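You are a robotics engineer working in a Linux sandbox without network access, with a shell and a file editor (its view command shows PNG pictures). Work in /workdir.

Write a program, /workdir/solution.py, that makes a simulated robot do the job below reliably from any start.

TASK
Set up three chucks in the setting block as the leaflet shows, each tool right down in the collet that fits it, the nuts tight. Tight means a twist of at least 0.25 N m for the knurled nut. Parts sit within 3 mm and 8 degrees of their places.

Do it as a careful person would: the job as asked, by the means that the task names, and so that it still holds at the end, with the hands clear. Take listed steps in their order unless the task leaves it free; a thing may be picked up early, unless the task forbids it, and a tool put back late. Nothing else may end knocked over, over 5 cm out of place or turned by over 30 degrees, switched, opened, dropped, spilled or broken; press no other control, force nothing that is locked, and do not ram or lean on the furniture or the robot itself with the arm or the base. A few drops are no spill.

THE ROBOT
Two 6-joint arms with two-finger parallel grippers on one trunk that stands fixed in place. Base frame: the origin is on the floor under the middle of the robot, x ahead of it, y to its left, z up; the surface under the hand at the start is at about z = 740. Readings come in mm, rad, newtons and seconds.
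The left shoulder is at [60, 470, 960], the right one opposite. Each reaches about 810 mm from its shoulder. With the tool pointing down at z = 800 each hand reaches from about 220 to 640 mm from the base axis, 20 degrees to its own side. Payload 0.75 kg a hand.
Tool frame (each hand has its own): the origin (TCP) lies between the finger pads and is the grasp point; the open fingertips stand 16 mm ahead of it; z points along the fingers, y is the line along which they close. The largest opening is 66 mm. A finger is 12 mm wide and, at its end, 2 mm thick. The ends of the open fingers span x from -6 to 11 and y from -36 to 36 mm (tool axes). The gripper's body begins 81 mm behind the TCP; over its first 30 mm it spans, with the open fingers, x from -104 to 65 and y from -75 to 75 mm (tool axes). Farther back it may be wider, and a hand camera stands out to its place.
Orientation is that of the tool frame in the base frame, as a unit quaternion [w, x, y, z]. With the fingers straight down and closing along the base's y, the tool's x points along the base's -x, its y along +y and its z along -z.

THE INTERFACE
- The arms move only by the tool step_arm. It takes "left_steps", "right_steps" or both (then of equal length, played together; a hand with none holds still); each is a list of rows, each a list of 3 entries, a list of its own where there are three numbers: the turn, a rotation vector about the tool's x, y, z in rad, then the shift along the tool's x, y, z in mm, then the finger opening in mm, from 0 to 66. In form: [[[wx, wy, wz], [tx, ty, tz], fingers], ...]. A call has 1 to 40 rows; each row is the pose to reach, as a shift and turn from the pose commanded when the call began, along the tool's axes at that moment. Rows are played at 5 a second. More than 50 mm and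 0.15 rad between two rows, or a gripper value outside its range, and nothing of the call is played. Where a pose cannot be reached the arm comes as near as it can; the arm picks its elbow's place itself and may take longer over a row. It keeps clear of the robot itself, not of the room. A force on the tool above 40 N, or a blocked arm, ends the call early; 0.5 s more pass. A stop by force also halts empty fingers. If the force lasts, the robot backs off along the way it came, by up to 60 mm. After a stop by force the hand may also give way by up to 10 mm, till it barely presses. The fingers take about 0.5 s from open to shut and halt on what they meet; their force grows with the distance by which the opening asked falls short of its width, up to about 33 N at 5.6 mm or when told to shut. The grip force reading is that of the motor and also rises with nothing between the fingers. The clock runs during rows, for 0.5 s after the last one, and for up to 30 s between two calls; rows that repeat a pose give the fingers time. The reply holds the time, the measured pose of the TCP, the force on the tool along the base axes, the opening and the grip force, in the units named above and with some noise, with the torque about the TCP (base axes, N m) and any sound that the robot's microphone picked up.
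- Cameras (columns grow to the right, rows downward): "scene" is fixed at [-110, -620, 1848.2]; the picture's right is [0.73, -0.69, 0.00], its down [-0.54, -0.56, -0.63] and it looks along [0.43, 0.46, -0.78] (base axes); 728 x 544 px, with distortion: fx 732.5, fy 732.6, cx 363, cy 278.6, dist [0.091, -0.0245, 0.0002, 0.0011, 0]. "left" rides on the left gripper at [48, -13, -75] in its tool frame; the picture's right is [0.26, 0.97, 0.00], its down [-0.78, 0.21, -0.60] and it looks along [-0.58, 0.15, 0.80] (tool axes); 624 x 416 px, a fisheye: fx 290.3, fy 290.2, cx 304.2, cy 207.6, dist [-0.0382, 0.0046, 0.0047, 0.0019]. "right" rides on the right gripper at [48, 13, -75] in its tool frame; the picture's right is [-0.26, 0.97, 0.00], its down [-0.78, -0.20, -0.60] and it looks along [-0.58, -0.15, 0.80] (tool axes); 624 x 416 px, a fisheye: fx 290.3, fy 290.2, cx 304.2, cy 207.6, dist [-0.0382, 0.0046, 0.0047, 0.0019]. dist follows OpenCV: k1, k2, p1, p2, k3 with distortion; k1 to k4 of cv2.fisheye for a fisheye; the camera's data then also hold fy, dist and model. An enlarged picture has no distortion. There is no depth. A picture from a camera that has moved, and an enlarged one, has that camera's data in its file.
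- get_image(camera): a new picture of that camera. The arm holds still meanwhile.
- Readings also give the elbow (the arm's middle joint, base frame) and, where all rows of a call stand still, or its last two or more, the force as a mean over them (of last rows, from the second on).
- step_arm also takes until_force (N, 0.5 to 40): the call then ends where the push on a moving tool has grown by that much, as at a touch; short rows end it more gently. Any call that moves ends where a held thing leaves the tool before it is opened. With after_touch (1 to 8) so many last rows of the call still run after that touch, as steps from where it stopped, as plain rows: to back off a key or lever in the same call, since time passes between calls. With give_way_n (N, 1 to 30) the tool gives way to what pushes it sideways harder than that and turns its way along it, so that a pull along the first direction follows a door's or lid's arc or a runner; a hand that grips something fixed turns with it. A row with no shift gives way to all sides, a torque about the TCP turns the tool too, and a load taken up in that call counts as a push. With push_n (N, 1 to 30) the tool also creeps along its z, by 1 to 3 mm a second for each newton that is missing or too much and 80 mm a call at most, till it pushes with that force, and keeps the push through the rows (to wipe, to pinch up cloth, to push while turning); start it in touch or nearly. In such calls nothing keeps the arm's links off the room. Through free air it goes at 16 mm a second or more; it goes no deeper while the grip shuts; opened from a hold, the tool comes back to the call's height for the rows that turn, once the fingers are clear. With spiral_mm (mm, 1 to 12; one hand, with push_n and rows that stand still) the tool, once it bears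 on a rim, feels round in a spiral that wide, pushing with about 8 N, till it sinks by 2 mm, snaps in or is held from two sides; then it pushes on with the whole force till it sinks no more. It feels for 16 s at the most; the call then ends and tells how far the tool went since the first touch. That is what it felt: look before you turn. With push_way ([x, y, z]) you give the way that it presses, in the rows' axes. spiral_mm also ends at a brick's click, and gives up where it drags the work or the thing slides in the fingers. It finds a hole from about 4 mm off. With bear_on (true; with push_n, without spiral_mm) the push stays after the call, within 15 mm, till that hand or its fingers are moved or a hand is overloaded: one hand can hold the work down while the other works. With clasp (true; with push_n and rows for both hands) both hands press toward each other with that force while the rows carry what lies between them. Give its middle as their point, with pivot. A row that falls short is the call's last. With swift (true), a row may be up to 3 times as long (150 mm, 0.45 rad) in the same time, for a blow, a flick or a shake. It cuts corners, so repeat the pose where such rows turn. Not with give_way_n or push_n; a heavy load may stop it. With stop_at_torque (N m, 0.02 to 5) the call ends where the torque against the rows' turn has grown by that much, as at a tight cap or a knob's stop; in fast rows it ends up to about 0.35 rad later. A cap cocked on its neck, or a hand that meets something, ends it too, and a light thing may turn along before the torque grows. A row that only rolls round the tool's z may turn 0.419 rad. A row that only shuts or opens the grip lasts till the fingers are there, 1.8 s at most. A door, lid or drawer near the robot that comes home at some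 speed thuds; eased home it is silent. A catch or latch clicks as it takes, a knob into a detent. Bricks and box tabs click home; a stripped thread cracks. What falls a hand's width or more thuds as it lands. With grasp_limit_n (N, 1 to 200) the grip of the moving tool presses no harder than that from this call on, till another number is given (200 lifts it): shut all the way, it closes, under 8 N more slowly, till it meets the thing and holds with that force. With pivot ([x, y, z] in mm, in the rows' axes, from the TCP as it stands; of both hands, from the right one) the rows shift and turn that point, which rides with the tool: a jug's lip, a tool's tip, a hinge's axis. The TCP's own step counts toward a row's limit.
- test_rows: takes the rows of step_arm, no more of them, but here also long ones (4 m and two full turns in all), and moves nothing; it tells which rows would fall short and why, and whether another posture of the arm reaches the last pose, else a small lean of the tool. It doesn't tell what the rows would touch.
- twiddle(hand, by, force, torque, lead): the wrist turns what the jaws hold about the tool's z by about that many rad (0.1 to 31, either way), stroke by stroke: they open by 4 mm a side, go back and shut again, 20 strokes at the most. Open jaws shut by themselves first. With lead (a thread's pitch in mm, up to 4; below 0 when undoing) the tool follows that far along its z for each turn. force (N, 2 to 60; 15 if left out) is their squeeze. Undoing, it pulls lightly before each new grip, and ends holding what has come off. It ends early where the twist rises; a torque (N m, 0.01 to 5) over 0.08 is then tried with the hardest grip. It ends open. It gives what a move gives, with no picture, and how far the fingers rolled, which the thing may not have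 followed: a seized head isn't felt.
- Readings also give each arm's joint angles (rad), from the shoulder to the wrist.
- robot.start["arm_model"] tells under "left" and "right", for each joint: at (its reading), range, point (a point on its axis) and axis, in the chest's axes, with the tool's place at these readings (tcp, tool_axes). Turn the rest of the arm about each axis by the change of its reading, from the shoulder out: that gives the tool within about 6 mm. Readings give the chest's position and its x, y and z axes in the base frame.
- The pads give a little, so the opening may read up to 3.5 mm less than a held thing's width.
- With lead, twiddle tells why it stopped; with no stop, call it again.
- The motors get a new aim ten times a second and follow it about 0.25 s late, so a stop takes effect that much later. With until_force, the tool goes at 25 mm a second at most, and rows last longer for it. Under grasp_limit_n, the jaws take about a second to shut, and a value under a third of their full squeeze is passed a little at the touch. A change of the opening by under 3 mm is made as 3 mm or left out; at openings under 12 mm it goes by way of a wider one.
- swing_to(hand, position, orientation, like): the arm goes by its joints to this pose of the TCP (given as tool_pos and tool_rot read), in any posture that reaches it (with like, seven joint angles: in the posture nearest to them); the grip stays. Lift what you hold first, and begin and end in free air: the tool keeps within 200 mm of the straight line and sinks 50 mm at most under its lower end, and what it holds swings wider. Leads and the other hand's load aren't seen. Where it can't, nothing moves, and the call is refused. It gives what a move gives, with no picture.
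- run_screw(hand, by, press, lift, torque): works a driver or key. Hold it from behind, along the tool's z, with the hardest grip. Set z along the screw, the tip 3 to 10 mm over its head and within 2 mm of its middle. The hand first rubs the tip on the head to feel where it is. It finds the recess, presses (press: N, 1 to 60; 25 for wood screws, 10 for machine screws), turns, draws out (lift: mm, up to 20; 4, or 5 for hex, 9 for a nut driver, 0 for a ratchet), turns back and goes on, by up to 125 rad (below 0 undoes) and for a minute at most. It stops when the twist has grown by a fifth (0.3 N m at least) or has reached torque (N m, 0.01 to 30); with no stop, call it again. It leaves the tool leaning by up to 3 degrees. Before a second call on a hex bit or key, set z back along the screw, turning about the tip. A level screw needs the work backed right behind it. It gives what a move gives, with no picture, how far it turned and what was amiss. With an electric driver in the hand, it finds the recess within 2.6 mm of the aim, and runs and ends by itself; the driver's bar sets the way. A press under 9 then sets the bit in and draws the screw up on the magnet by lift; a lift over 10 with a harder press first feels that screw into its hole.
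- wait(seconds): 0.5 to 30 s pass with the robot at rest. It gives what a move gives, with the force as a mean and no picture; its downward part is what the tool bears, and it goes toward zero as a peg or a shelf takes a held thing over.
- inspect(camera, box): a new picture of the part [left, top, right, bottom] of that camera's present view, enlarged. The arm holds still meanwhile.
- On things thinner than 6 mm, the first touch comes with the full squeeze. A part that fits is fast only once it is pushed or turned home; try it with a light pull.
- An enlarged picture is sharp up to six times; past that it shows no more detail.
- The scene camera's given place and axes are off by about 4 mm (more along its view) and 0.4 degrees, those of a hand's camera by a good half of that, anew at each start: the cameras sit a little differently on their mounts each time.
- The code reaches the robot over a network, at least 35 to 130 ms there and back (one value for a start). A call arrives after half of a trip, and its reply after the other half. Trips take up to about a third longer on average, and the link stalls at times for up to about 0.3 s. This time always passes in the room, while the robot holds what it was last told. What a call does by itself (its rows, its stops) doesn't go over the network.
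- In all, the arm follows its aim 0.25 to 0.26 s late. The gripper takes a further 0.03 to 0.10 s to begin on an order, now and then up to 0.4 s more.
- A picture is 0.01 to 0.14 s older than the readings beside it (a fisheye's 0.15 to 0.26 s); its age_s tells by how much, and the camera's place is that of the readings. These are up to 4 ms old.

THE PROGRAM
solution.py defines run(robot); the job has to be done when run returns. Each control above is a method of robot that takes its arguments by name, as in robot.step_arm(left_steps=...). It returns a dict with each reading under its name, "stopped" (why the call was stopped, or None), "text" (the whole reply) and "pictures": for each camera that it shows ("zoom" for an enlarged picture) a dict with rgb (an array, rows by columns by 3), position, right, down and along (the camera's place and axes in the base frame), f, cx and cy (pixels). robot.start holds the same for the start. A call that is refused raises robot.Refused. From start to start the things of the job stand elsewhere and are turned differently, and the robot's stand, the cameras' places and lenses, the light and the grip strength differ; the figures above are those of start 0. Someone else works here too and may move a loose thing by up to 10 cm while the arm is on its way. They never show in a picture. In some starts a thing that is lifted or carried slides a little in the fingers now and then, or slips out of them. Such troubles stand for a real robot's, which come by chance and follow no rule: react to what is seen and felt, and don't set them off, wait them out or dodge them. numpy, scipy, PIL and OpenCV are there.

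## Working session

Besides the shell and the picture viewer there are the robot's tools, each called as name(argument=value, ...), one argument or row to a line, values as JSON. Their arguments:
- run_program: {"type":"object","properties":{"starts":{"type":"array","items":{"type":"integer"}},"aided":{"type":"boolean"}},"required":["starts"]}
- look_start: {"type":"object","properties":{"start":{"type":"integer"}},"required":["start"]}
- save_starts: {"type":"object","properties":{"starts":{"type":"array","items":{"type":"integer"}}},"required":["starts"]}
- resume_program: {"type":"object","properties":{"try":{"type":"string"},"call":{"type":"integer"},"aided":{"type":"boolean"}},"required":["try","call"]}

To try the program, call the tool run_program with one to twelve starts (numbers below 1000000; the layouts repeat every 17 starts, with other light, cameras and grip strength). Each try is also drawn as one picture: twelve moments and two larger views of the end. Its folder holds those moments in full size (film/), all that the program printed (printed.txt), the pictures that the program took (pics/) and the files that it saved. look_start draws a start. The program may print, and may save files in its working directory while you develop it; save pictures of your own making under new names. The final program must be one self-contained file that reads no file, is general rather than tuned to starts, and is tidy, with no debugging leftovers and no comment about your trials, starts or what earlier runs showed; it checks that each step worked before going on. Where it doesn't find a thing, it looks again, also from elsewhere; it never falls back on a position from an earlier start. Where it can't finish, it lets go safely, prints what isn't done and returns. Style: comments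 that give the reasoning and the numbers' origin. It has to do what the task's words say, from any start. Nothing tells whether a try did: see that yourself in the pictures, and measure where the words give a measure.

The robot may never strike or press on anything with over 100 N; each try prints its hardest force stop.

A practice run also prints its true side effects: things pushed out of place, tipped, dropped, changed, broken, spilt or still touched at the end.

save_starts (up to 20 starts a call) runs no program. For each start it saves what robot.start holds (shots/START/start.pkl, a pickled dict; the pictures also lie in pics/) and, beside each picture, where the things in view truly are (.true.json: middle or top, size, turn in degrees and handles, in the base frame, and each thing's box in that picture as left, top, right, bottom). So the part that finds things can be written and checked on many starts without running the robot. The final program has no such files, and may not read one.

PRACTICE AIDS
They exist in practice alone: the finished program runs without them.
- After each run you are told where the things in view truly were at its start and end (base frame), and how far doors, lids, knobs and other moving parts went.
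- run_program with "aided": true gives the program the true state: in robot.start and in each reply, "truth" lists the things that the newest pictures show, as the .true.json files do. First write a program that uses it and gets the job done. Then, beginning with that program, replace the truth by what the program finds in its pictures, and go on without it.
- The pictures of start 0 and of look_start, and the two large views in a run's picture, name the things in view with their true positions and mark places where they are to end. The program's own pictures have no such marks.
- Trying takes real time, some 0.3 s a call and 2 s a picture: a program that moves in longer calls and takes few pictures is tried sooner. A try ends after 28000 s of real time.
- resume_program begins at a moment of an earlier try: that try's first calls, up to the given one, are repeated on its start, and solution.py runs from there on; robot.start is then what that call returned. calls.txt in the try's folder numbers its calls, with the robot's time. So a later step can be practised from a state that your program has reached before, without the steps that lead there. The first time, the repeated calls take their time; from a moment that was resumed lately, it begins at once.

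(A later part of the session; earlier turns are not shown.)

run_program(
  starts=[400,401,402,403,404,405,406,407,408,409,410,414],
)

```text
start 400: the program ran to its end; ended at 2200 s after 946 calls; force stops 0; side effects: none; picture: runs/054_start400/film.png
truly, at the start (base frame, mm): chuck body middle [619.0, -102.0, 773.0], turned -42.0 degrees; small collet middle [315.0, -22.0, 760.0], turned 74.0 degrees; edge finder middle [559.0, -365.0, 790.0], turned -67.0 degrees; chuck body middle [416.0, -204.0, 773.0], turned -122.0 degrees; medium collet middle [347.0, 64.0, 760.0], turned -51.0 degrees; reamer middle [508.0, -386.0, 794.0], turned -67.0 degrees; chuck body middle [452.0, 102.0, 773.0], turned 172.0 degrees; large collet middle [414.0, -114.0, 760.0], turned -110.0 degrees; test bar middle [609.0, -344.0, 788.0], turned -67.0 degrees; knurled nut middle [336.0, -142.0, 752.0], turned 132.0 degrees; knurled nut middle [399.0, -348.0, 752.0], turned 108.0 degrees; knurled nut middle [324.0, -398.0, 752.0], turned -87.0 degrees; locking pin middle [400.0, 216.0, 764.0], turned -90.0 degrees; chuck block middle [503.0, 55.0, 755.0], turned -96.0 degrees; pin rest middle [400.0, 205.0, 752.0], turned -90.0 degrees; tool block middle [559.0, -365.0, 757.0], turned -67.0 degrees
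truly, at the end (base frame, mm): chuck body middle [540.0, -160.0, 783.0], turned -89.0 degrees; small collet middle [540.0, -86.0, 810.0], turned 89.0 degrees; edge finder middle [540.0, -86.0, 834.0], turned 23.0 degrees; chuck body middle [540.0, -235.0, 783.0], turned -92.0 degrees; medium collet middle [541.0, -159.0, 810.0], turned -48.0 degrees; reamer middle [541.0, -159.0, 838.0], turned -120.0 degrees; chuck body middle [540.0, -85.0, 783.0], turned 89.0 degrees; large collet middle [540.0, -235.0, 810.0], turned 90.0 degrees; test bar middle [540.0, -235.0, 832.0], turned -72.0 degrees; knurled nut middle [540.0, -85.0, 819.0], turned 117.0 degrees; knurled nut middle [540.0, -160.0, 819.0], turned 37.0 degrees; knurled nut middle [540.0, -235.0, 819.0], turned 6.0 degrees
All three chucks are set up and tight.

start 401: the program ran to its end; ended at 1464 s after 798 calls; force stops 0; side effects: none; picture: runs/054_start401/film.png
truly, at the start (base frame, mm): chuck body middle [307.0, -179.0, 773.0], turned 116.0 degrees; small collet middle [325.0, -111.0, 760.0], turned 130.0 degrees; edge finder middle [532.0, -352.0, 790.0], turned -80.0 degrees; chuck body middle [446.0, -31.0, 773.0], turned 175.0 degrees; medium collet middle [427.0, 100.0, 760.0], turned -159.0 degrees; reamer middle [478.0, -362.0, 794.0], turned -80.0 degrees; chuck body middle [588.0, 139.0, 773.0], turned 113.0 degrees; large collet middle [441.0, -85.0, 760.0], turned -172.0 degrees; test bar middle [586.0, -343.0, 788.0], turned -80.0 degrees; knurled nut middle [436.0, -156.0, 752.0], turned -116.0 degrees; knurled nut middle [441.0, -256.0, 752.0], turned -25.0 degrees; knurled nut middle [341.0, -284.0, 752.0], turned -91.0 degrees; locking pin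 middle [400.0, 216.0, 764.0], turned -90.0 degrees; pin rest middle [400.0, 205.0, 752.0], turned -90.0 degrees; chuck block middle [525.0, 32.0, 755.0], turned -90.0 degrees; tool block middle [532.0, -352.0, 757.0], turned -80.0 degrees
truly, at the end (base frame, mm): chuck body middle [540.0, -235.0, 783.0], turned 90.0 degrees; small collet middle [540.0, -85.0, 810.0], turned 24.0 degrees; edge finder middle [540.0, -84.0, 834.0], turned -134.0 degrees; chuck body middle [540.0, -160.0, 783.0], turned 90.0 degrees; medium collet middle [540.0, -159.0, 810.0], turned -157.0 degrees; reamer middle [540.0, -159.0, 838.0], turned 179.0 degrees; chuck body middle [540.0, -85.0, 783.0], turned 88.0 degrees; large collet middle [540.0, -234.0, 810.0], turned 176.0 degrees; test bar middle [540.0, -234.0, 832.0], turned -138.0 degrees; knurled nut middle [540.0, -85.0, 819.0], turned -134.0 degrees; knurled nut middle [540.0, -160.0, 819.0], turned 48.0 degrees; knurled nut middle [540.0, -235.0, 819.0], turned 104.0 degrees; letter t type middle [367.0, 331.0, 767.0], turned -90.0 degrees
All three chucks are set up and tight.

start 402: the program ran to its end; ended at 1278 s after 718 calls; force stops 0; side effects: none; picture: runs/054_start402/film.png
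truly, at the start (base frame, mm): chuck body middle [479.0, -258.0, 773.0], turned 53.0 degrees; small collet middle [295.0, -70.0, 760.0], turned -122.0 degrees; edge finder middle [540.0, -354.0, 790.0], turned -104.0 degrees; chuck body middle [555.0, -29.0, 773.0], turned 114.0 degrees; medium collet middle [324.0, 9.0, 760.0], turned 91.0 degrees; reamer middle [487.0, -342.0, 794.0], turned -104.0 degrees; chuck body middle [504.0, 116.0, 773.0], turned -99.0 degrees; large collet middle [362.0, -63.0, 760.0], turned 158.0 degrees; test bar middle [594.0, -367.0, 788.0], turned -104.0 degrees; knurled nut middle [468.0, -134.0, 752.0], turned -114.0 degrees; knurled nut middle [321.0, -180.0, 752.0], turned 67.0 degrees; knurled nut middle [394.0, -259.0, 752.0], turned -78.0 degrees; locking pin middle [400.0, 216.0, 764.0], turned -90.0 degrees; pin rest middle [400.0, 205.0, 752.0], turned -90.0 degrees; chuck block middle [525.0, 32.0, 755.0], turned -90.0 degrees; letter t type middle [367.0, 331.0, 767.0], turned -90.0 degrees
truly, at the end (base frame, mm): chuck body middle [540.0, -235.0, 783.0], turned 88.0 degrees; small collet middle [540.0, -85.0, 810.0], turned 143.0 degrees; edge finder middle [540.0, -85.0, 834.0], turned -159.0 degrees; chuck body middle [540.0, -160.0, 783.0], turned 90.0 degrees; medium collet middle [541.0, -159.0, 810.0], turned 89.0 degrees; reamer middle [541.0, -159.0, 838.0], turned 178.0 degrees; chuck body middle [540.0, -85.0, 783.0], turned -94.0 degrees; large collet middle [540.0, -235.0, 810.0], turned 17.0 degrees; test bar middle [540.0, -235.0, 832.0], turned 177.0 degrees; knurled nut middle [540.0, -85.0, 819.0], turned -136.0 degrees; knurled nut middle [540.0, -160.0, 819.0], turned -43.0 degrees; knurled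 nut middle [540.0, -235.0, 819.0], turned 164.0 degrees
All three chucks are set up and tight.

start 403: the program ran to its end; ended at 1343 s after 750 calls; force stops 0; side effects: none; picture: runs/054_start403/film.png
truly, at the start (base frame, mm): chuck body middle [587.0, 28.0, 773.0], turned 111.0 degrees; small collet middle [419.0, 4.0, 760.0], turned -167.0 degrees; edge finder middle [533.0, -259.0, 790.0], turned -89.0 degrees; chuck body middle [340.0, 45.0, 773.0], turned 98.0 degrees; medium collet middle [423.0, 145.0, 760.0], turned -85.0 degrees; reamer middle [478.0, -261.0, 794.0], turned -89.0 degrees; chuck body middle [514.0, 211.0, 773.0], turned -89.0 degrees; large collet middle [312.0, -179.0, 760.0], turned 22.0 degrees; test bar middle [588.0, -258.0, 788.0], turned -89.0 degrees; knurled nut middle [387.0, -96.0, 752.0], turned 153.0 degrees; knurled nut middle [338.0, -263.0, 752.0], turned -115.0 degrees; knurled nut middle [381.0, -362.0, 752.0], turned -11.0 degrees; locking pin middle [400.0, 266.0, 764.0], turned -90.0 degrees; tool block middle [533.0, -259.0, 757.0], turned -89.0 degrees; pin rest middle [400.0, 255.0, 752.0], turned -90.0 degrees; letter t type middle [367.0, 381.0, 767.0], turned -90.0 degrees
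truly, at the end (base frame, mm): chuck body middle [540.0, -185.0, 783.0], turned -92.0 degrees; small collet middle [539.0, -35.0, 810.0], turned 147.0 degrees; edge finder middle [539.0, -35.0, 834.0], turned -141.0 degrees; chuck body middle [540.0, -110.0, 783.0], turned 89.0 degrees; medium collet middle [539.0, -110.0, 810.0], turned -67.0 degrees; reamer middle [539.0, -109.0, 838.0], turned -150.0 degrees; chuck body middle [540.0, -35.0, 783.0], turned -91.0 degrees; large collet middle [540.0, -185.0, 810.0], turned 50.0 degrees; test bar middle [540.0, -185.0, 832.0], turned -146.0 degrees; knurled nut middle [540.0, -35.0, 819.0], turned 149.0 degrees; knurled nut middle [540.0, -110.0, 819.0], turned 116.0 degrees; knurled nut middle [540.0, -185.0, 819.0], turned -101.0 degrees
All three chucks are set up and tight.

start 404: the program ran to its end; ended at 1352 s after 786 calls; force stops 0; side effects: none; picture: runs/054_start404/film.png
truly, at the start (base frame, mm): chuck body middle [363.0, 193.0, 773.0], turned -77.0 degrees; small collet middle [525.0, 115.0, 760.0], turned -9.0 degrees; edge finder middle [538.0, -233.0, 790.0], turned -102.0 degrees; chuck body middle [570.0, 275.0, 773.0], turned 43.0 degrees; medium collet middle [315.0, 21.0, 760.0], turned 101.0 degrees; reamer middle [484.0, -221.0, 794.0], turned -102.0 degrees; chuck body middle [616.0, -40.0, 773.0], turned 153.0 degrees; large collet middle [393.0, 64.0, 760.0], turned 2.0 degrees; test bar middle [592.0, -244.0, 788.0], turned -102.0 degrees; knurled nut middle [395.0, -4.0, 752.0], turned -82.0 degrees; knurled nut middle [366.0, -98.0, 752.0], turned -113.0 degrees; knurled nut middle [374.0, -230.0, 752.0], turned 89.0 degrees; tool block middle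 [538.0, -233.0, 757.0], turned -102.0 degrees; locking pin middle [400.0, 366.0, 764.0], turned -90.0 degrees; chuck block middle [525.0, 182.0, 755.0], turned -90.0 degrees; pin rest middle [400.0, 355.0, 752.0], turned -90.0 degrees
truly, at the end (base frame, mm): chuck body middle [540.0, -10.0, 783.0], turned -91.0 degrees; small collet middle [540.0, 65.0, 810.0], turned 22.0 degrees; edge finder middle [540.0, 65.0, 834.0], turned -142.0 degrees; chuck body middle [540.0, 65.0, 783.0], turned 89.0 degrees; medium collet middle [540.0, -10.0, 810.0], turned 29.0 degrees; reamer middle [540.0, -10.0, 838.0], turned 0.0 degrees; chuck body middle [540.0, -85.0, 783.0], turned 89.0 degrees; large collet middle [539.0, -85.0, 810.0], turned -15.0 degrees; test bar middle [539.0, -85.0, 832.0], turned -126.0 degrees; knurled nut middle [540.0, 65.0, 819.0], turned -52.0 degrees; knurled nut middle [540.0, -10.0, 819.0], turned 109.0 degrees; knurled nut middle [540.0, -85.0, 819.0], turned 20.0 degrees
All three chucks are set up and tight.

start 405: the program ran to its end; ended at 1495 s after 768 calls; force stops 0; side effects: none; picture: runs/054_start405/film.png
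truly, at the start (base frame, mm): chuck body middle [399.0, -151.0, 773.0], turned -22.0 degrees; small collet middle [325.0, 38.0, 760.0], turned 98.0 degrees; edge finder middle [517.0, -300.0, 790.0], turned -77.0 degrees; chuck body middle [574.0, -121.0, 773.0], turned 156.0 degrees; medium collet middle [271.0, -34.0, 760.0], turned 104.0 degrees; reamer middle [463.0, -312.0, 794.0], turned -77.0 degrees; chuck body middle [571.0, 13.0, 773.0], turned 10.0 degrees; large collet middle [385.0, 8.0, 760.0], turned 157.0 degrees; test bar middle [571.0, -288.0, 788.0], turned -77.0 degrees; knurled nut middle [312.0, -104.0, 752.0], turned 9.0 degrees; knurled nut middle [277.0, -226.0, 752.0], turned -86.0 degrees; knurled nut middle [275.0, -340.0, 752.0], turned 151.0 degrees; locator screw middle [408.0, -475.0, 767.0], turned -90.0 degrees; tool block middle [517.0, -300.0, 757.0], turned -77.0 degrees; screw block middle [408.0, -475.0, 754.0], turned -90.0 degrees; hub blank middle [510.0, -510.0, 754.0], turned -90.0 degrees
truly, at the end (base frame, mm): chuck body middle [490.0, -185.0, 783.0], turned -91.0 degrees; small collet middle [490.0, -35.0, 810.0], turned 88.0 degrees; edge finder middle [490.0, -34.0, 834.0], turned 22.0 degrees; chuck body middle [490.0, -110.0, 783.0], turned 90.0 degrees; medium collet middle [489.0, -110.0, 810.0], turned -31.0 degrees; reamer middle [489.0, -110.0, 838.0], turned 34.0 degrees; chuck body middle [490.0, -35.0, 783.0], turned 88.0 degrees; large collet middle [490.0, -185.0, 810.0], turned 147.0 degrees; test bar middle [490.0, -184.0, 832.0], turned -161.0 degrees; knurled nut middle [490.0, -35.0, 819.0], turned -4.0 degrees; knurled nut middle [490.0, -110.0, 819.0], turned -168.0 degrees; knurled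 nut middle [490.0, -185.0, 819.0], turned -151.0 degrees; locking pin middle [350.0, 266.0, 764.0], turned -90.0 degrees; letter t type middle [317.0, 381.0, 767.0], turned -90.0 degrees
T3: the chuck body is not where it was
All three chucks are set up and tight.

start 406: the program ran to its end; ended at 1283 s after 699 calls; force stops 0; side effects: none; picture: runs/054_start406/film.png
truly, at the start (base frame, mm): chuck body middle [495.0, 90.0, 773.0], turned -6.0 degrees; small collet middle [305.0, -51.0, 760.0], turned 9.0 degrees; edge finder middle [477.0, -366.0, 790.0], turned -79.0 degrees; chuck body middle [615.0, -89.0, 773.0], turned -55.0 degrees; medium collet middle [466.0, -79.0, 760.0], turned 111.0 degrees; reamer middle [423.0, -376.0, 794.0], turned -79.0 degrees; chuck body middle [384.0, -58.0, 773.0], turned 91.0 degrees; large collet middle [339.0, 16.0, 760.0], turned 154.0 degrees; test bar middle [531.0, -356.0, 788.0], turned -79.0 degrees; knurled nut middle [411.0, -144.0, 752.0], turned -98.0 degrees; knurled nut middle [450.0, -270.0, 752.0], turned -147.0 degrees; knurled nut middle [339.0, -320.0, 752.0], turned 149.0 degrees; locking pin middle [400.0, 216.0, 764.0], turned -90.0 degrees; pin rest middle [400.0, 205.0, 752.0], turned -90.0 degrees; chuck block middle [525.0, 32.0, 755.0], turned -90.0 degrees; letter t type middle [367.0, 331.0, 767.0], turned -90.0 degrees
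truly, at the end (base frame, mm): chuck body middle [540.0, -85.0, 783.0], turned -94.0 degrees; small collet middle [540.0, -85.0, 810.0], turned 55.0 degrees; edge finder middle [540.0, -85.0, 834.0], turned 49.0 degrees; chuck body middle [540.0, -235.0, 783.0], turned -92.0 degrees; medium collet middle [541.0, -160.0, 810.0], turned 114.0 degrees; reamer middle [541.0, -160.0, 838.0], turned -151.0 degrees; chuck body middle [540.0, -160.0, 783.0], turned 89.0 degrees; large collet middle [540.0, -234.0, 810.0], turned 148.0 degrees; test bar middle [540.0, -234.0, 832.0], turned 178.0 degrees; knurled nut middle [540.0, -85.0, 819.0], turned -116.0 degrees; knurled nut middle [540.0, -160.0, 819.0], turned -76.0 degrees; knurled nut middle [540.0, -235.0, 819.0], turned -141.0 degrees
All three chucks are set up and tight.

start 407: the program ran to its end; ended at 1378 s after 767 calls; force stops 0; side effects: none; picture: runs/054_start407/film.png
truly, at the start (base frame, mm): chuck body middle [603.0, 155.0, 773.0], turned 132.0 degrees; small collet middle [527.0, -112.0, 760.0], turned -76.0 degrees; edge finder middle [626.0, -324.0, 790.0], turned -89.0 degrees; chuck body middle [460.0, -104.0, 773.0], turned -85.0 degrees; medium collet middle [494.0, -11.0, 760.0], turned 45.0 degrees; reamer middle [571.0, -324.0, 794.0], turned -89.0 degrees; chuck body middle [460.0, 151.0, 773.0], turned 51.0 degrees; large collet middle [410.0, 14.0, 760.0], turned 3.0 degrees; test bar middle [681.0, -323.0, 788.0], turned -89.0 degrees; knurled nut middle [364.0, -60.0, 752.0], turned 140.0 degrees; knurled nut middle [388.0, -175.0, 752.0], turned -23.0 degrees; knurled nut middle [501.0, -249.0, 752.0], turned 126.0 degrees; locking pin middle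 [450.0, 266.0, 764.0], turned -90.0 degrees; pin rest middle [450.0, 255.0, 752.0], turned -90.0 degrees; yellow hex key middle [405.0, -885.0, 800.0], turned -90.0 degrees; letter t type middle [417.0, 381.0, 767.0], turned -90.0 degrees
truly, at the end (base frame, mm): chuck body middle [590.0, -35.0, 783.0], turned 89.0 degrees; small collet middle [590.0, -35.0, 810.0], turned -33.0 degrees; edge finder middle [590.0, -35.0, 834.0], turned -120.0 degrees; chuck body middle [590.0, -185.0, 783.0], turned -92.0 degrees; medium collet middle [590.0, -110.0, 810.0], turned 28.0 degrees; reamer middle [590.0, -110.0, 838.0], turned -130.0 degrees; chuck body middle [590.0, -110.0, 783.0], turned 86.0 degrees; large collet middle [590.0, -185.0, 810.0], turned -25.0 degrees; test bar middle [590.0, -185.0, 832.0], turned -96.0 degrees; knurled nut middle [590.0, -35.0, 819.0], turned 125.0 degrees; knurled nut middle [590.0, -110.0, 819.0], turned -132.0 degrees; knurled nut middle [590.0, -185.0, 819.0], turned 78.0 degrees
T1: the fingers did not close on the knurled nut
All three chucks are set up and tight.

start 408: the program ran to its end; ended at 1545 s after 863 calls; force stops 0; side effects: none; picture: runs/054_start408/film.png
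truly, at the start (base frame, mm): chuck body middle [366.0, -28.0, 773.0], turned 127.0 degrees; small collet middle [253.0, 115.0, 760.0], turned -25.0 degrees; edge finder middle [498.0, -332.0, 790.0], turned -99.0 degrees; chuck body middle [484.0, 56.0, 773.0], turned 146.0 degrees; medium collet middle [329.0, 114.0, 760.0], turned -135.0 degrees; reamer middle [444.0, -323.0, 794.0], turned -99.0 degrees; chuck body middle [404.0, -114.0, 773.0], turned 67.0 degrees; large collet middle [261.0, 13.0, 760.0], turned 49.0 degrees; test bar middle [552.0, -341.0, 788.0], turned -99.0 degrees; knurled nut middle [333.0, -126.0, 752.0], turned -95.0 degrees; knurled nut middle [336.0, -236.0, 752.0], turned 63.0 degrees; knurled nut middle [274.0, -337.0, 752.0], turned -81.0 degrees; chuck block middle [479.0, 100.0, 755.0], turned -83.0 degrees; locking pin middle [350.0, 266.0, 764.0], turned -90.0 degrees; pin rest middle [350.0, 255.0, 752.0], turned -90.0 degrees; tool block middle [498.0, -332.0, 757.0], turned -99.0 degrees
truly, at the end (base frame, mm): chuck body middle [490.0, -110.0, 783.0], turned 89.0 degrees; small collet middle [490.0, -34.0, 810.0], turned -102.0 degrees; edge finder middle [490.0, -34.0, 834.0], turned 169.0 degrees; chuck body middle [490.0, -35.0, 783.0], turned 88.0 degrees; medium collet middle [490.0, -110.0, 810.0], turned -61.0 degrees; reamer middle [489.0, -110.0, 838.0], turned -5.0 degrees; chuck body middle [490.0, -185.0, 783.0], turned 89.0 degrees; large collet middle [489.0, -184.0, 810.0], turned 47.0 degrees; test bar middle [489.0, -185.0, 832.0], turned -178.0 degrees; knurled nut middle [490.0, -35.0, 819.0], turned -109.0 degrees; knurled nut middle [490.0, -110.0, 819.0], turned -67.0 degrees; knurled nut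 middle [490.0, -185.0, 819.0], turned 146.0 degrees; letter t type middle [317.0, 381.0, 767.0], turned -90.0 degrees; letter x type middle [317.0, 427.0, 767.0], turned -90.0 degrees; locking pin middle [350.0, 266.0, 764.0], turned -90.0 degrees; pin rest middle [350.0, 255.0, 752.0], turned -90.0 degrees
T3: the chuck body is not where it was
T2: the medium collet slipped out of the fingers
All three chucks are set up and tight.

start 409: the program ran to its end; ended at 4118 s after 2244 calls; force stops 0; side effects: none; picture: runs/054_start409/film.png
truly, at the start (base frame, mm): chuck body middle [481.0, -145.0, 773.0], turned -8.0 degrees; small collet middle [439.0, 70.0, 760.0], turned -79.0 degrees; edge finder middle [507.0, -313.0, 790.0], turned -115.0 degrees; chuck body middle [539.0, 196.0, 773.0], turned -88.0 degrees; medium collet middle [368.0, 52.0, 760.0], turned 75.0 degrees; reamer middle [457.0, -290.0, 794.0], turned -115.0 degrees; chuck body middle [620.0, 207.0, 773.0], turned -138.0 degrees; large collet middle [482.0, -81.0, 760.0], turned 17.0 degrees; test bar middle [556.0, -337.0, 788.0], turned -115.0 degrees; knurled nut middle [411.0, -117.0, 752.0], turned 4.0 degrees; knurled nut middle [369.0, -232.0, 752.0], turned 63.0 degrees; knurled nut middle [373.0, -339.0, 752.0], turned -54.0 degrees; locking pin middle [450.0, 266.0, 764.0], turned -90.0 degrees; tool block middle [507.0, -313.0, 757.0], turned -115.0 degrees; pin rest middle [450.0, 255.0, 752.0], turned -90.0 degrees; letter t type middle [417.0, 381.0, 767.0], turned -90.0 degrees
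truly, at the end (base frame, mm): chuck body middle [590.0, -185.0, 783.0], turned -91.0 degrees; small collet middle [590.0, -34.0, 810.0], turned -97.0 degrees; edge finder middle [591.0, -34.0, 834.0], turned -165.0 degrees; chuck body middle [590.0, -110.0, 783.0], turned -93.0 degrees; medium collet middle [590.0, -111.0, 810.0], turned 26.0 degrees; reamer middle [590.0, -111.0, 838.0], turned 165.0 degrees; chuck body middle [590.0, -35.0, 783.0], turned -92.0 degrees; large collet middle [590.0, -186.0, 810.0], turned 46.0 degrees; test bar middle [590.0, -186.0, 832.0], turned -146.0 degrees; knurled nut middle [590.0, -35.0, 819.0], turned 5.0 degrees; knurled nut middle [590.0, -185.0, 819.0], turned -142.0 degrees; knurled nut middle [590.0, -110.0, 819.0], turned 4.0 degrees
T1: the knurled nut is not home
T1: the knurled nut does not go in
T1: the knurled nut does not go in
T1: the knurled nut does not go in
T1: the knurled nut does not go in
T1: the knurled nut does not go in
T1: the knurled nut slipped out of the fingers
T1: the knurled nut does not go in
T1: the knurled nut does not go in
T1: the knurled nut does not go in
T1: the knurled nut does not go in
T1: the knurled nut does not go in
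T1: the knurled nut does not go in
T1: the knurled nut does not go in
T1: the knurled nut does not go in
T1: the knurled nut slipped out of the fingers
T1: the knurled nut does not go in
T1: the knurled nut does not go in
T1: the knurled nut slipped out of the fingers
T3: the knurled nut slipped out of the fingers
All three chucks are set up and tight.

start 410: the program ran to its end; ended at 1360 s after 793 calls; force stops 0; side effects: none; picture: runs/054_start410/film.png
truly, at the start (base frame, mm): chuck body middle [602.0, 44.0, 773.0], turned 144.0 degrees; small collet middle [458.0, 105.0, 760.0], turned 34.0 degrees; edge finder middle [543.0, -200.0, 790.0], turned -70.0 degrees; chuck body middle [597.0, 272.0, 773.0], turned -84.0 degrees; medium collet middle [330.0, 215.0, 760.0], turned 8.0 degrees; reamer middle [492.0, -220.0, 794.0], turned -70.0 degrees; chuck body middle [481.0, 266.0, 773.0], turned 107.0 degrees; large collet middle [436.0, 5.0, 760.0], turned -156.0 degrees; test bar middle [595.0, -181.0, 788.0], turned -70.0 degrees; knurled nut middle [325.0, 24.0, 752.0], turned -61.0 degrees; knurled nut middle [385.0, -61.0, 752.0], turned -94.0 degrees; knurled nut middle [373.0, -149.0, 752.0], turned 47.0 degrees; locking pin middle [400.0, 366.0, 764.0], turned -90.0 degrees; pin rest middle [400.0, 355.0, 752.0], turned -90.0 degrees; letter h type middle [413.0, 481.0, 767.0], turned -90.0 degrees; letter t type middle [367.0, 481.0, 767.0], turned -90.0 degrees
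truly, at the end (base frame, mm): chuck body middle [540.0, -85.0, 783.0], turned 88.0 degrees; small collet middle [540.0, 66.0, 810.0], turned 89.0 degrees; edge finder middle [540.0, 66.0, 834.0], turned -107.0 degrees; chuck body middle [540.0, 66.0, 783.0], turned -91.0 degrees; medium collet middle [540.0, -9.0, 810.0], turned -89.0 degrees; reamer middle [540.0, -9.0, 838.0], turned -119.0 degrees; chuck body middle [540.0, -9.0, 783.0], turned 90.0 degrees; large collet middle [540.0, -85.0, 810.0], turned -177.0 degrees; test bar middle [540.0, -85.0, 832.0], turned -52.0 degrees; knurled nut middle [540.0, 66.0, 819.0], turned -121.0 degrees; knurled nut middle [540.0, -9.0, 819.0], turned -113.0 degrees; knurled nut middle [540.0, -85.0, 819.0], turned 65.0 degrees
All three chucks are set up and tight.

start 414: the program ran to its end; ended at 1648 s after 873 calls; force stops 0; side effects: none; picture: runs/054_start414/film.png
truly, at the start (base frame, mm): chuck body middle [392.0, 222.0, 773.0], turned -91.0 degrees; small collet middle [315.0, -17.0, 760.0], turned -91.0 degrees; edge finder middle [532.0, -220.0, 790.0], turned -92.0 degrees; chuck body middle [620.0, -104.0, 773.0], turned -65.0 degrees; medium collet middle [329.0, 128.0, 760.0], turned 48.0 degrees; reamer middle [477.0, -218.0, 794.0], turned -92.0 degrees; chuck body middle [631.0, 70.0, 760.0], turned 26.0 degrees; large collet middle [486.0, 62.0, 760.0], turned -178.0 degrees; test bar middle [587.0, -222.0, 788.0], turned -92.0 degrees; knurled nut middle [383.0, -84.0, 752.0], turned 25.0 degrees; knurled nut middle [360.0, -210.0, 752.0], turned 176.0 degrees; knurled nut middle [360.0, -304.0, 752.0], turned -7.0 degrees; locking pin middle [400.0, 316.0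, 764.0], turned -90.0 degrees; pin rest middle [400.0, 305.0, 752.0], turned -90.0 degrees; chuck block middle [549.0, 166.0, 755.0], turned -91.0 degrees; letter t type middle [367.0, 431.0, 767.0], turned -90.0 degrees
truly, at the end (base frame, mm): chuck body middle [540.0, 16.0, 783.0], turned -93.0 degrees; small collet middle [540.0, 16.0, 810.0], turned -27.0 degrees; edge finder middle [540.0, 16.0, 834.0], turned -145.0 degrees; chuck body middle [540.0, -135.0, 783.0], turned -91.0 degrees; medium collet middle [540.0, -59.0, 810.0], turned -1.0 degrees; reamer middle [540.0, -59.0, 838.0], turned -140.0 degrees; chuck body middle [540.0, -59.0, 783.0], turned 87.0 degrees; large collet middle [540.0, -135.0, 810.0], turned 149.0 degrees; test bar middle [540.0, -135.0, 832.0], turned -121.0 degrees; knurled nut middle [540.0, 16.0, 819.0], turned -12.0 degrees; knurled nut middle [540.0, -59.0, 819.0], turned 135.0 degrees; knurled nut middle [540.0, -135.0, 819.0], turned -83.0 degrees
T2: the chuck body slipped out of the fingers
T2: the chuck body slipped out of the fingers
T1: the knurled nut slipped out of the fingers
All three chucks are set up and tight.
```

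```bash
cd /workdir; ls runs/054_start409 | head; ls runs/054_start409/pics | wc -l; cat runs/054_start409/printed.txt | head -40; head -5 runs/054_start409/calls.txt | cut -c1-200
```

```text
calls.txt
film
film.png
pics
printed.txt
solution.py
1104
T1: the knurled nut is not home
T1: the knurled nut does not go in
T1: the knurled nut does not go in
T1: the knurled nut does not go in
T1: the knurled nut does not go in
T1: the knurled nut does not go in
T1: the knurled nut slipped out of the fingers
T1: the knurled nut does not go in
T1: the knurled nut does not go in
T1: the knurled nut does not go in
T1: the knurled nut does not go in
T1: the knurled nut does not go in
T1: the knurled nut does not go in
T1: the knurled nut does not go in
T1: the knurled nut does not go in
T1: the knurled nut slipped out of the fingers
T1: the knurled nut does not go in
T1: the knurled nut does not go in
T1: the knurled nut slipped out of the fingers
T3: the knurled nut slipped out of the fingers
All three chucks are set up and tight.
1 1.8 s swing_to
2 3.4 s swing_to
3 3.5 s get_image
4 11.6 s step_arm
5 11.7 s get_image
```

View /workdir/runs/054_start409/film.png

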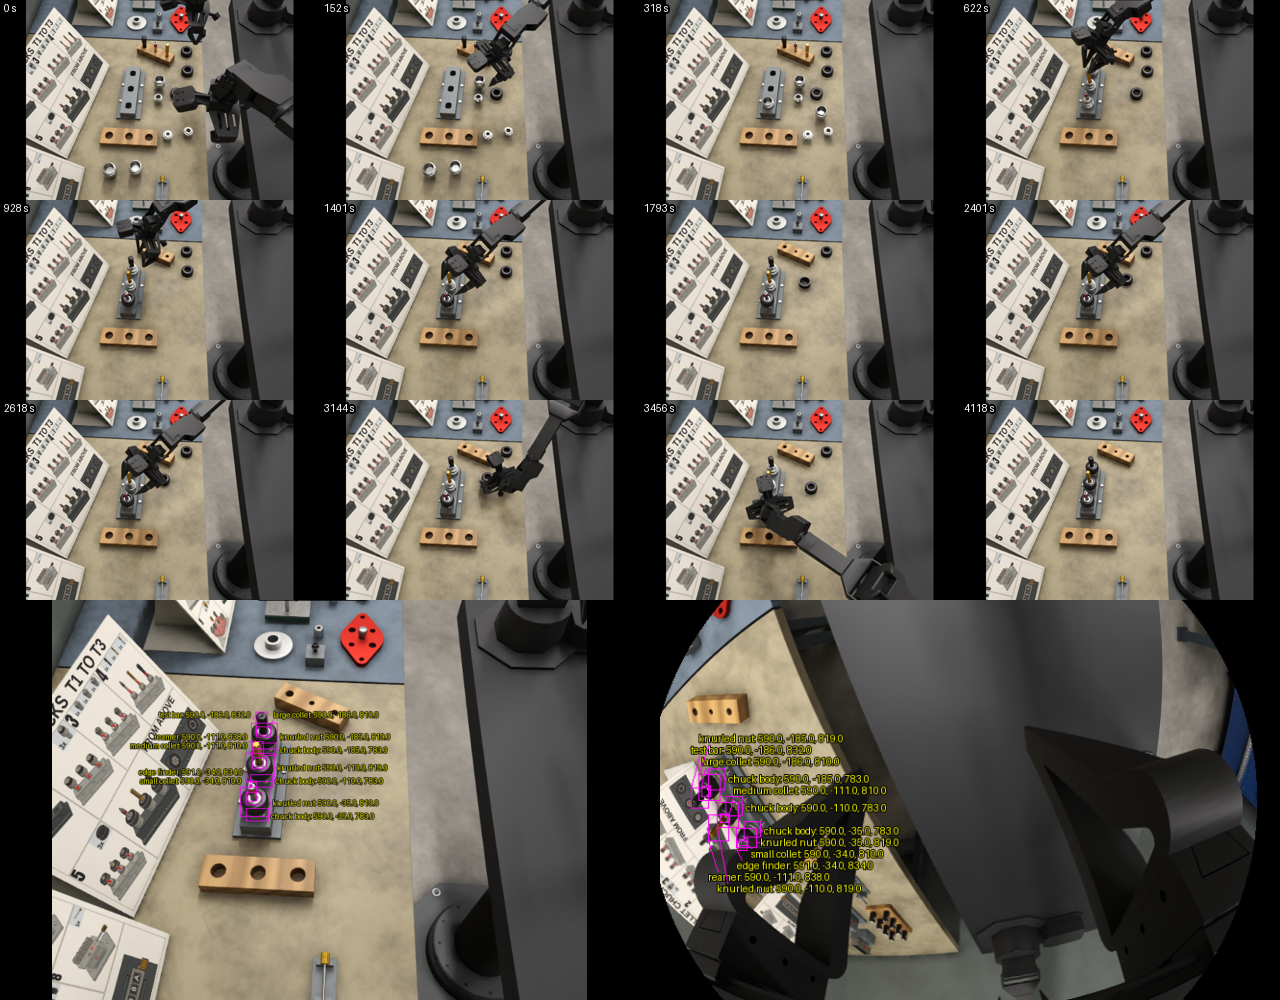

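```bash
cd /workdir && sed -n 1,175p src/j_screw.py
```

```text
class Job(Handling):
    """Builds up the chucks, checks each part and tightens the nuts."""

    SETBACKS = 25             # it gives up after so many
    PITCH = 1.5
    THREAD = 6.2 * np.pi      # how far the hand turns from a nut's first touch to its seat
    TIGHT_HEIGHT = 57.3       # of a nut's foot above the socket's floor, about three turns down the thread
    STROKE_OPENING = 59.0
    TWIST = 0.3               # N m: over the 0.25 asked for, under the 0.35 or more at which the pads slip

    def __init__(self, robot):
        super().__init__(robot)
        self.tight = [False] * 3

    def seat(self, k, level):
        return shifted(self.socket(k), SEATS[level].height * UP)

    def fit_next(self, k):
        """Fit the next part of chuck k, and see that it is home."""
        stack = self.stacks[k]
        part, pose, seat = self.find(CHUCKS[k][len(stack)]), self.seat(k, len(stack)), SEATS[len(stack)]
        try:
            arm = self.put_in(part, pose, seat, [self.block] + stack)
        except Cramped:
            self.make_room(part)
            raise
        if not self.is_home(arm, part, pose, seat.slack):
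            raise Trouble("the %s is not home" % part.shape.name)
        stack.append(part)

    def make_room(self, part):
        """A cramped part first waits for like ones near by, which may be what is in the way; then it is moved."""
        times = self.times_cramped(part)
        self.cramped.append(part.middle)
        if times > 4:
            raise Hopeless("there is no room for a hand at the " + part.shape.name)
        try:
            if times or sum(length(t.middle - part.middle) < 130 for t in self.spares(part.shape)) == 1:
                self.dislodge(part)
        finally:
            # Either way it is looked at anew, in case its pose was mistaken.
            part.lost = True

    def take_stock(self, k):
        """After trouble at chuck k: a part that slipped may have fallen into place, or the last one come out."""
        stack = self.stacks[k]
        level = len(stack)
        for part in [t for t in self.bench.things if t.lost and t.shape in CHUCKS[k][level:level + 1]]:
            if length((part.pose - self.socket(k))[:2, 3]) < 25:
                if self.is_home(None, part, self.seat(k, level), SEATS[level].slack):
                    stack.append(part)
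        # Under a part that is stuck half way, the last one is hidden and can't have come out.
        if len(stack) == level > 1 and not any(self.on_block(t) for shape in CHUCKS[k] for t in self.spares(shape)):
            if not self.is_home(None, stack[-1], self.seat(k, level - 1), SEATS[level - 1].slack + 1):
                print("T%d: the %s has come out" % (k + 1, stack.pop().shape.name))

    def is_home(self, arm, part, pose, slack):
        """Whether a part is seen at its seat, or within slack above it: by the hand that waits
        above it, or else in the clearest of up to three more views."""
        seat = standing(*pose[:3, 3], yaw_of(part.pose))
        other = self.nearest_arm(pose[:3, 3])
        views = (other for _ in self.views(other, Thing(part.shape, seat).middle, 3, (150, 190, 230)))
        best, part.lost = None, True
        for arm in chain([arm] if arm else [], views):
            fit = self.look_on_block(arm, part, seat)
            if fit.share > 0.5 and not (best and best.share > fit.share):
                best, miss = fit, difference(fit.poses[0], seat)
                if -6.5 < miss[2] < slack and length(miss[:2]) < 3 and lean_of(fit.poses[0]) < 3 * DEG:
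                    # A nut is gripped again, so its height matters.
                    part.pose, part.lost = shifted(seat, miss[2] * (part.shape is NUT) * UP), False
                    return True
        part.pose, part.lost = best.poses[0] if best else seat, not best
        return False

    def best_sweep(self, nut):
        """The arm, the tilt, the first heading and the length of the longest stroke, up to a quarter turn."""
        hold, found = HOLDS[NUT], []
        for arm in self.arms:
            costs = self.bench.awkwardness(arm.side, standing(*nut.pose[:3, 3]) @ hold.grasps, self.STROKE_OPENING, 0)
            for tilt, cost in zip(hold.tilts, costs):
                for k, first in enumerate(hold.HEADINGS):
                    run = np.roll(cost, -k - 1)[::-1][:19]
                    steps = np.argmax(np.r_[run, np.inf] > 4.5) - 1
                    if steps > 1 and self.can_rise(arm, standing(*nut.pose[:3, 3]) @ hold.grasp(first, tilt)):
                        found.append((steps - run[:steps + 1].mean(), arm, tilt, first, steps * 5 * DEG))
        if not found:
            raise Trouble("no hand can turn the nut")
        return max(found, key=lambda f: f[0])[1:]

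    @staticmethod
    def can_rise(arm, tool):
        return joint_room(backward(arm.side, shifted(tool, np.array([[20], [40]]) * UP))).min() > 0

    def screw(self, nut):
        """Turn a nut, stroke by stroke, until two strokes in a row are stopped by its twist.

        The block is too far off for a hand straight above it, which twiddle needs. So the
        tilted hand swings round the nut's axis instead. Returns the arm, which waits above.
        """
        hold = HOLDS[NUT]
        arm, tilt, first, span = self.best_sweep(nut)
        say("sweep", arm.side, tilt / DEG, first / DEG, span / DEG)

        def at(headings, rise=0.0):
            return shifted(standing(*nut.pose[:3, 3]) @ hold.grasp(headings, tilt), rise * UP)

        self.park(but=arm)
        self.bench.travel(arm, backward(arm.side, at(first, hold.rise)), self.STROKE_OPENING)
        self.locate(arm, nut, 4)
        arm.glide(arm.line(at(first, hold.rise - 15)), speed=50)
        arm.glide(arm.line(at(first)), speed=50)
        self.locate(arm, nut, 2)
        turned, stops, twists = 0.0, 0, []
        while stops < 2 and turned < 9 * np.pi:
            if length((at(first) - arm.pose)[:3, 3]) > 3:
                arm.reach(at(first), 3)
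            arm.grip(0)
            if abs(arm.gap - hold.width) > 4:
                raise Trouble("the fingers did not close on the nut")
            # Near the seat the strokes are short: fingers that slip for long work their way off the nut.
            stroke = min(span, 25 * DEG) if stops or turned > self.THREAD + 0.3 else span
            path = at(np.linspace(first, first - stroke, 20), np.linspace(0, -1, 20)[:, None])
            start = arm.pose
            stopped = arm.glide(backward(arm.side, path), speed=100, free=False, stop_at_torque=self.TWIST)
            made = -difference(arm.pose, start)[5]
            say("stroke %.0f" % (made / DEG), stopped, difference(arm.pose, at(first - made))[:3], arm.squeeze, arm.reply[arm.side + "_ft_torque"])
            # Where the pads slip before the stop comes, the twist that they leave tells it instead.
            twists.append(arm.reply[arm.side + "_ft_torque"][2])
            slipping = len(twists) > 5 and twists[-1] - np.percentile(twists, 30) > self.TWIST - 0.02
            stops = (stops + 1 if made < 30 * DEG else 1) if stopped or slipping else 0
            sunk = min(made, max(self.THREAD - turned, 0)) / (2 * np.pi) * self.PITCH
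            nut.pose, turned = shifted(nut.pose, -sunk * UP), turned + made
            arm.grip(self.STROKE_OPENING)
            if not arm.aim_known:
                arm.swing(arm.joints)
            arm.glide(backward(arm.side, at(np.linspace(first - made, first, 20))), speed=150)
        say("turns", turned / 2 / np.pi)
        arm.rise(hold.rise)
        if stops < 2:
            raise Trouble("the nut does not come tight")
        return arm

    def tighten(self, k):
        nut, seat = self.stacks[k][-1], shifted(self.socket(k), self.TIGHT_HEIGHT * UP)
        # A nut that binds on its way would stand higher.
        self.tight[k] = self.is_home(self.screw(nut), nut, seat, 1.8)
        if not self.tight[k]:
            raise Trouble("the nut is not seen right down")

    def work(self):
        """The leaflet's steps: all bodies, all collets, all tools, then each nut."""
        self.prepare()
        setbacks, unsure = 0, None
        while not all(self.tight):
            try:
                if unsure is not None:
                    self.take_stock(unsure)
                    unsure = None
                k = min(range(3), key=lambda k: (self.tight[k], min(len(self.stacks[k]), 3)))
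                if len(self.stacks[k]) < 4:
                    self.fit_next(k)
                else:
                    self.tighten(k)
            except Trouble as trouble:
                print("T%d: %s" % (k + 1, trouble))
                if any(length((arm.pose - self.socket(k))[:2, 3]) < 120 for arm in self.arms):
                    unsure = k
                self.withdraw()
                setbacks += 1
                if setbacks == self.SETBACKS:
                    raise Hopeless("too much has gone wrong") from None

    def undone(self):
        return ["T%d: %s" % (k + 1, ", ".join([s.name for s in CHUCKS[k][len(self.stacks[k]):]] + ["tightening"]))
                for k in range(3) if not self.tight[k]]
```

```bash
cd /workdir && sed -n 1,48p src/i_work.py; grep -n "def look_on_block" -A26 src/*.py | cut -d- -f3- ; grep -n "def on_block" -A6 src/*.py | cut -d- -f3-;  grep -n "def spares" -A6 src/*.py | cut -d- -f3-
```

```text
# How a part goes into its place.
#   height: of its foot above the socket's floor, once it is there
#   short:  it is let go this far above that; below 0 it is aimed deeper, to be sure that it bears
#   depth:  how far above that aim it meets the rim
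#   safe:   within this of the aim it is so far in that it can't topple
#   push:   the most that it is pushed with (N); from about 11 N on it would slide in the fingers
#   slack:  how far above its height it may be measured afterwards
Seat = namedtuple("Seat", "height short depth safe push slack")
# A collet's last 6 mm are left to its weight: the fingers would meet the body's rim.
SEATS = [Seat(0, 0, 31, 22, 6, 2.5), Seat(40, 6, 20, 13, 6, 3.5), Seat(40, 0, 40, 24, 6, 2.2),
         Seat(61.5, -4, 10.5, 7, 4, 2.2)]
ON_BENCH, IN_TOOL_BLOCK = Seat(0, -5, 14, 17, 2, 0), Seat(0, -2, 30, 20, 5, 0)
# A part that is held far from its middle may have swung down by most of its length.
BY_FEEL = Seat(0, -5, 70, 80, 3.5, 0)


class Handling(Workplace):
    """Picks parts up, carries them and puts them into their places."""

    DETOUR = 8.0          # the cost of setting a part down for another grasp
    TRIAL_TURNS = (0, 0, 2.5, 0, -2.5, 5, -5, 0, 0)

    def goal_costs(self, arm, part, hold, goal, rise):
        """The cost of each grasp at the goal, where round parts may be turned at will and a body by half turns."""
        if hold is not HOLDS[part.shape] and part.shape not in TOOLS:
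            # It has to be stood on the bench first, which a flatter hand's camera would meet.
            return np.where(hold.tilts > 55 * DEG, np.inf, 0.0)[:, None]
        cost = 1.5 * self.bench.awkwardness(arm.side, goal @ hold.grasps, hold.opening, rise, [part])
        if part.yaw_known:
            return np.minimum(cost, np.roll(cost, len(hold.HEADINGS) // 2, 1))
        return cost.min(1, keepdims=True)

    def best_grasp(self, part, hold, goal=None, rise=0.0):
        """The cost, the arm and the grasp that suit both the part's place and its goal, if it has one."""
        found, tools = [], part.pose @ hold.grasps
        for arm in self.arms:
            cost = self.bench.awkwardness(arm.side, tools, hold.opening, hold.rise)
            if goal is not None:
                # A grasp that doesn't suit the goal still serves to set the part down elsewhere.
                cost += np.minimum(self.goal_costs(arm, part, hold, goal, rise), self.DETOUR)
            for miss in self.misses:
                # After a miss, come from another side: the camera then has another view.
                alike = (tools[..., :3, :3] * miss[:3, :3]).sum((-1, -2)) > 2.8
                cost += 3 * (alike & (length(tools[..., :3, 3] - miss[:3, 3]) < 30))
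            found.append((cost.min(), arm, hold.grasps.reshape(-1, 4, 4)[cost.argmin()]))
        return min(found, key=lambda f: f[0])

    def hover(self, part, hold, goal, rise):
src/h_job.py:358:    def look_on_block(self, arm, part, seat):
        """The fit of a part that should be at a seat, measured against what is under it."""
        under = [t for t in self.bench.besides(part) if self.on_block(t) and not t.lost]
        part.pose = seat
        picture = arm.eye.take(part.points, 14)
        picture.pose = inverse(self.align(picture, under, seat[:3, 3])) @ picture.pose
        others = self.bench.besides(part)
        poses = [seat] + seek(picture, part.shape, [seat], np.arange(-6, 35, 0.4)[:, None] * UP, 0.4, others)[:2]
        fit = best_fit(picture, part.shape, poses, doubts(0.5, 0.5, 2, 0.02, 0.02), (1.5, 1, 0.5, 0.4), others)
        say("SEATED", part.shape.name, difference(fit.poses[0], seat) * [1, 1, 1, 57, 57, 57], fit.good, fit.seen)
        sketch(picture, [fit], "seated")
        return fit


src/h_job.py:45:    def on_block(self, thing):
        return any(length((thing.pose - self.socket(k))[:2, 3]) < 15 for k in range(3))

    def park(self, but=None):
        for arm in self.arms:
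            if arm is not but and np.abs(arm.joints - arm.parking).max() > 0.1:
                self.bench.travel(arm, arm.parking, None if arm.held else WIDE_OPEN)
src/h_job.py:69:    def spares(self, shape):
        return [t for t in self.bench.things if t.shape is shape and not t.lost and t not in sum(self.stacks, [])]

    def disturbed(self):
        """Whether a loose thing has left its place, as far as the arms leave the bench in view."""
        if any(thing.lost for thing in self.bench.things):
            return True
```

```bash
cd /workdir && awk '$2>700 && $2<1130' runs/054_start409/calls.txt | awk '{printf "%s:%d:%s ", $1,$2,substr($4,1,4)} END{print ""}'; ls runs/054_start409/pics | sed -n '1,4p;380,470p' | grep png | tr '\n' ' '
```

```text
475:700:step 476:701:step 477:702:step 478:704:step 479:705:step 480:705:insp 481:707:step 482:708:step 483:709:step 484:710:step 485:712:step 486:712:insp 487:714:step 488:715:step 489:716:step 490:717:step 491:718:step 492:719:step 493:720:step 494:721:step 495:722:step 496:724:step 497:724:insp 498:726:step 499:728:step 500:729:step 501:730:insp 502:734:step 503:735:step 504:736:insp 505:741:step 506:747:step 507:749:step 508:749:insp 509:753:step 510:755:step 511:755:insp 512:756:step 513:761:step 514:761:insp 515:766:step 516:772:step 517:774:step 518:774:insp 519:778:step 520:780:step 521:780:insp 522:786:step 523:786:insp 524:786:insp 525:786:insp 526:787:insp 527:787:insp 528:787:insp 529:794:step 530:794:insp 531:797:step 532:799:step 533:799:insp 534:801:step 535:809:step 536:810:step 537:810:insp 538:835:step 539:835:insp 540:838:step 541:839:step 542:840:insp 543:842:step 544:849:step 545:850:step 546:851:insp 547:877:step 548:877:insp 549:879:step 550:879:insp 551:882:step 552:882:insp 553:905:step 554:905:insp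 555:908:step 556:908:insp 557:928:step 558:928:insp 559:932:step 560:932:insp 561:935:step 562:940:step 563:941:step 564:941:insp 565:962:step 566:963:insp 567:967:step 568:967:insp 569:970:step 570:970:insp 571:995:step 572:995:insp 573:1001:step 574:1001:insp 575:1007:step 576:1010:step 577:1011:insp 578:1016:step 579:1016:insp 580:1021:step 581:1025:step 582:1025:insp 583:1028:step 584:1028:insp 585:1033:step 586:1037:step 587:1037:insp 588:1039:step 589:1039:insp 590:1042:step 591:1042:insp 592:1046:step 593:1046:insp 594:1052:step 595:1057:step 596:1057:insp 597:1060:step 598:1060:insp 599:1062:step 600:1062:insp 601:1067:step 602:1073:step 603:1073:insp 604:1076:step 605:1076:insp 606:1079:step 607:1079:insp 608:1083:step 609:1087:step 610:1087:insp 611:1090:step 612:1095:step 613:1095:insp 614:1100:step 615:1104:step 616:1104:insp 617:1107:step 618:1107:insp 619:1112:step 620:1112:insp 621:1116:step 622:1116:insp 623:1119:step 624:1119:insp 625:1125:step 626:1129:step 627:1129:insp 
000_left.png 000_right.png 159_zoom.png 1600_zoom.png 1614_zoom.png 1615_scene.png 1617_zoom.png 1619_zoom.png 161_zoom.png 1621_zoom.png 1623_zoom.png 1628_zoom.png 1630_zoom.png 1631_zoom.png 1632_zoom.png 1633_zoom.png 1634_zoom.png 1635_zoom.png 1637_zoom.png 1639_zoom.png 163_zoom.png 1642_zoom.png 1644_zoom.png 1648_zoom.png 1650_zoom.png 1652_zoom.png 1655_zoom.png 1657_zoom.png 1659_zoom.png 1661_zoom.png 1663_zoom.png 1665_zoom.png 1668_zoom.png 1670_zoom.png 1672_zoom.png 1675_zoom.png 1677_zoom.png 1680_zoom.png 1683_zoom.png 1686_zoom.png 1689_zoom.png 168_zoom.png 1691_zoom.png 1693_zoom.png 1695_zoom.png 1697_zoom.png 1700_zoom.png 1702_zoom.png 
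```

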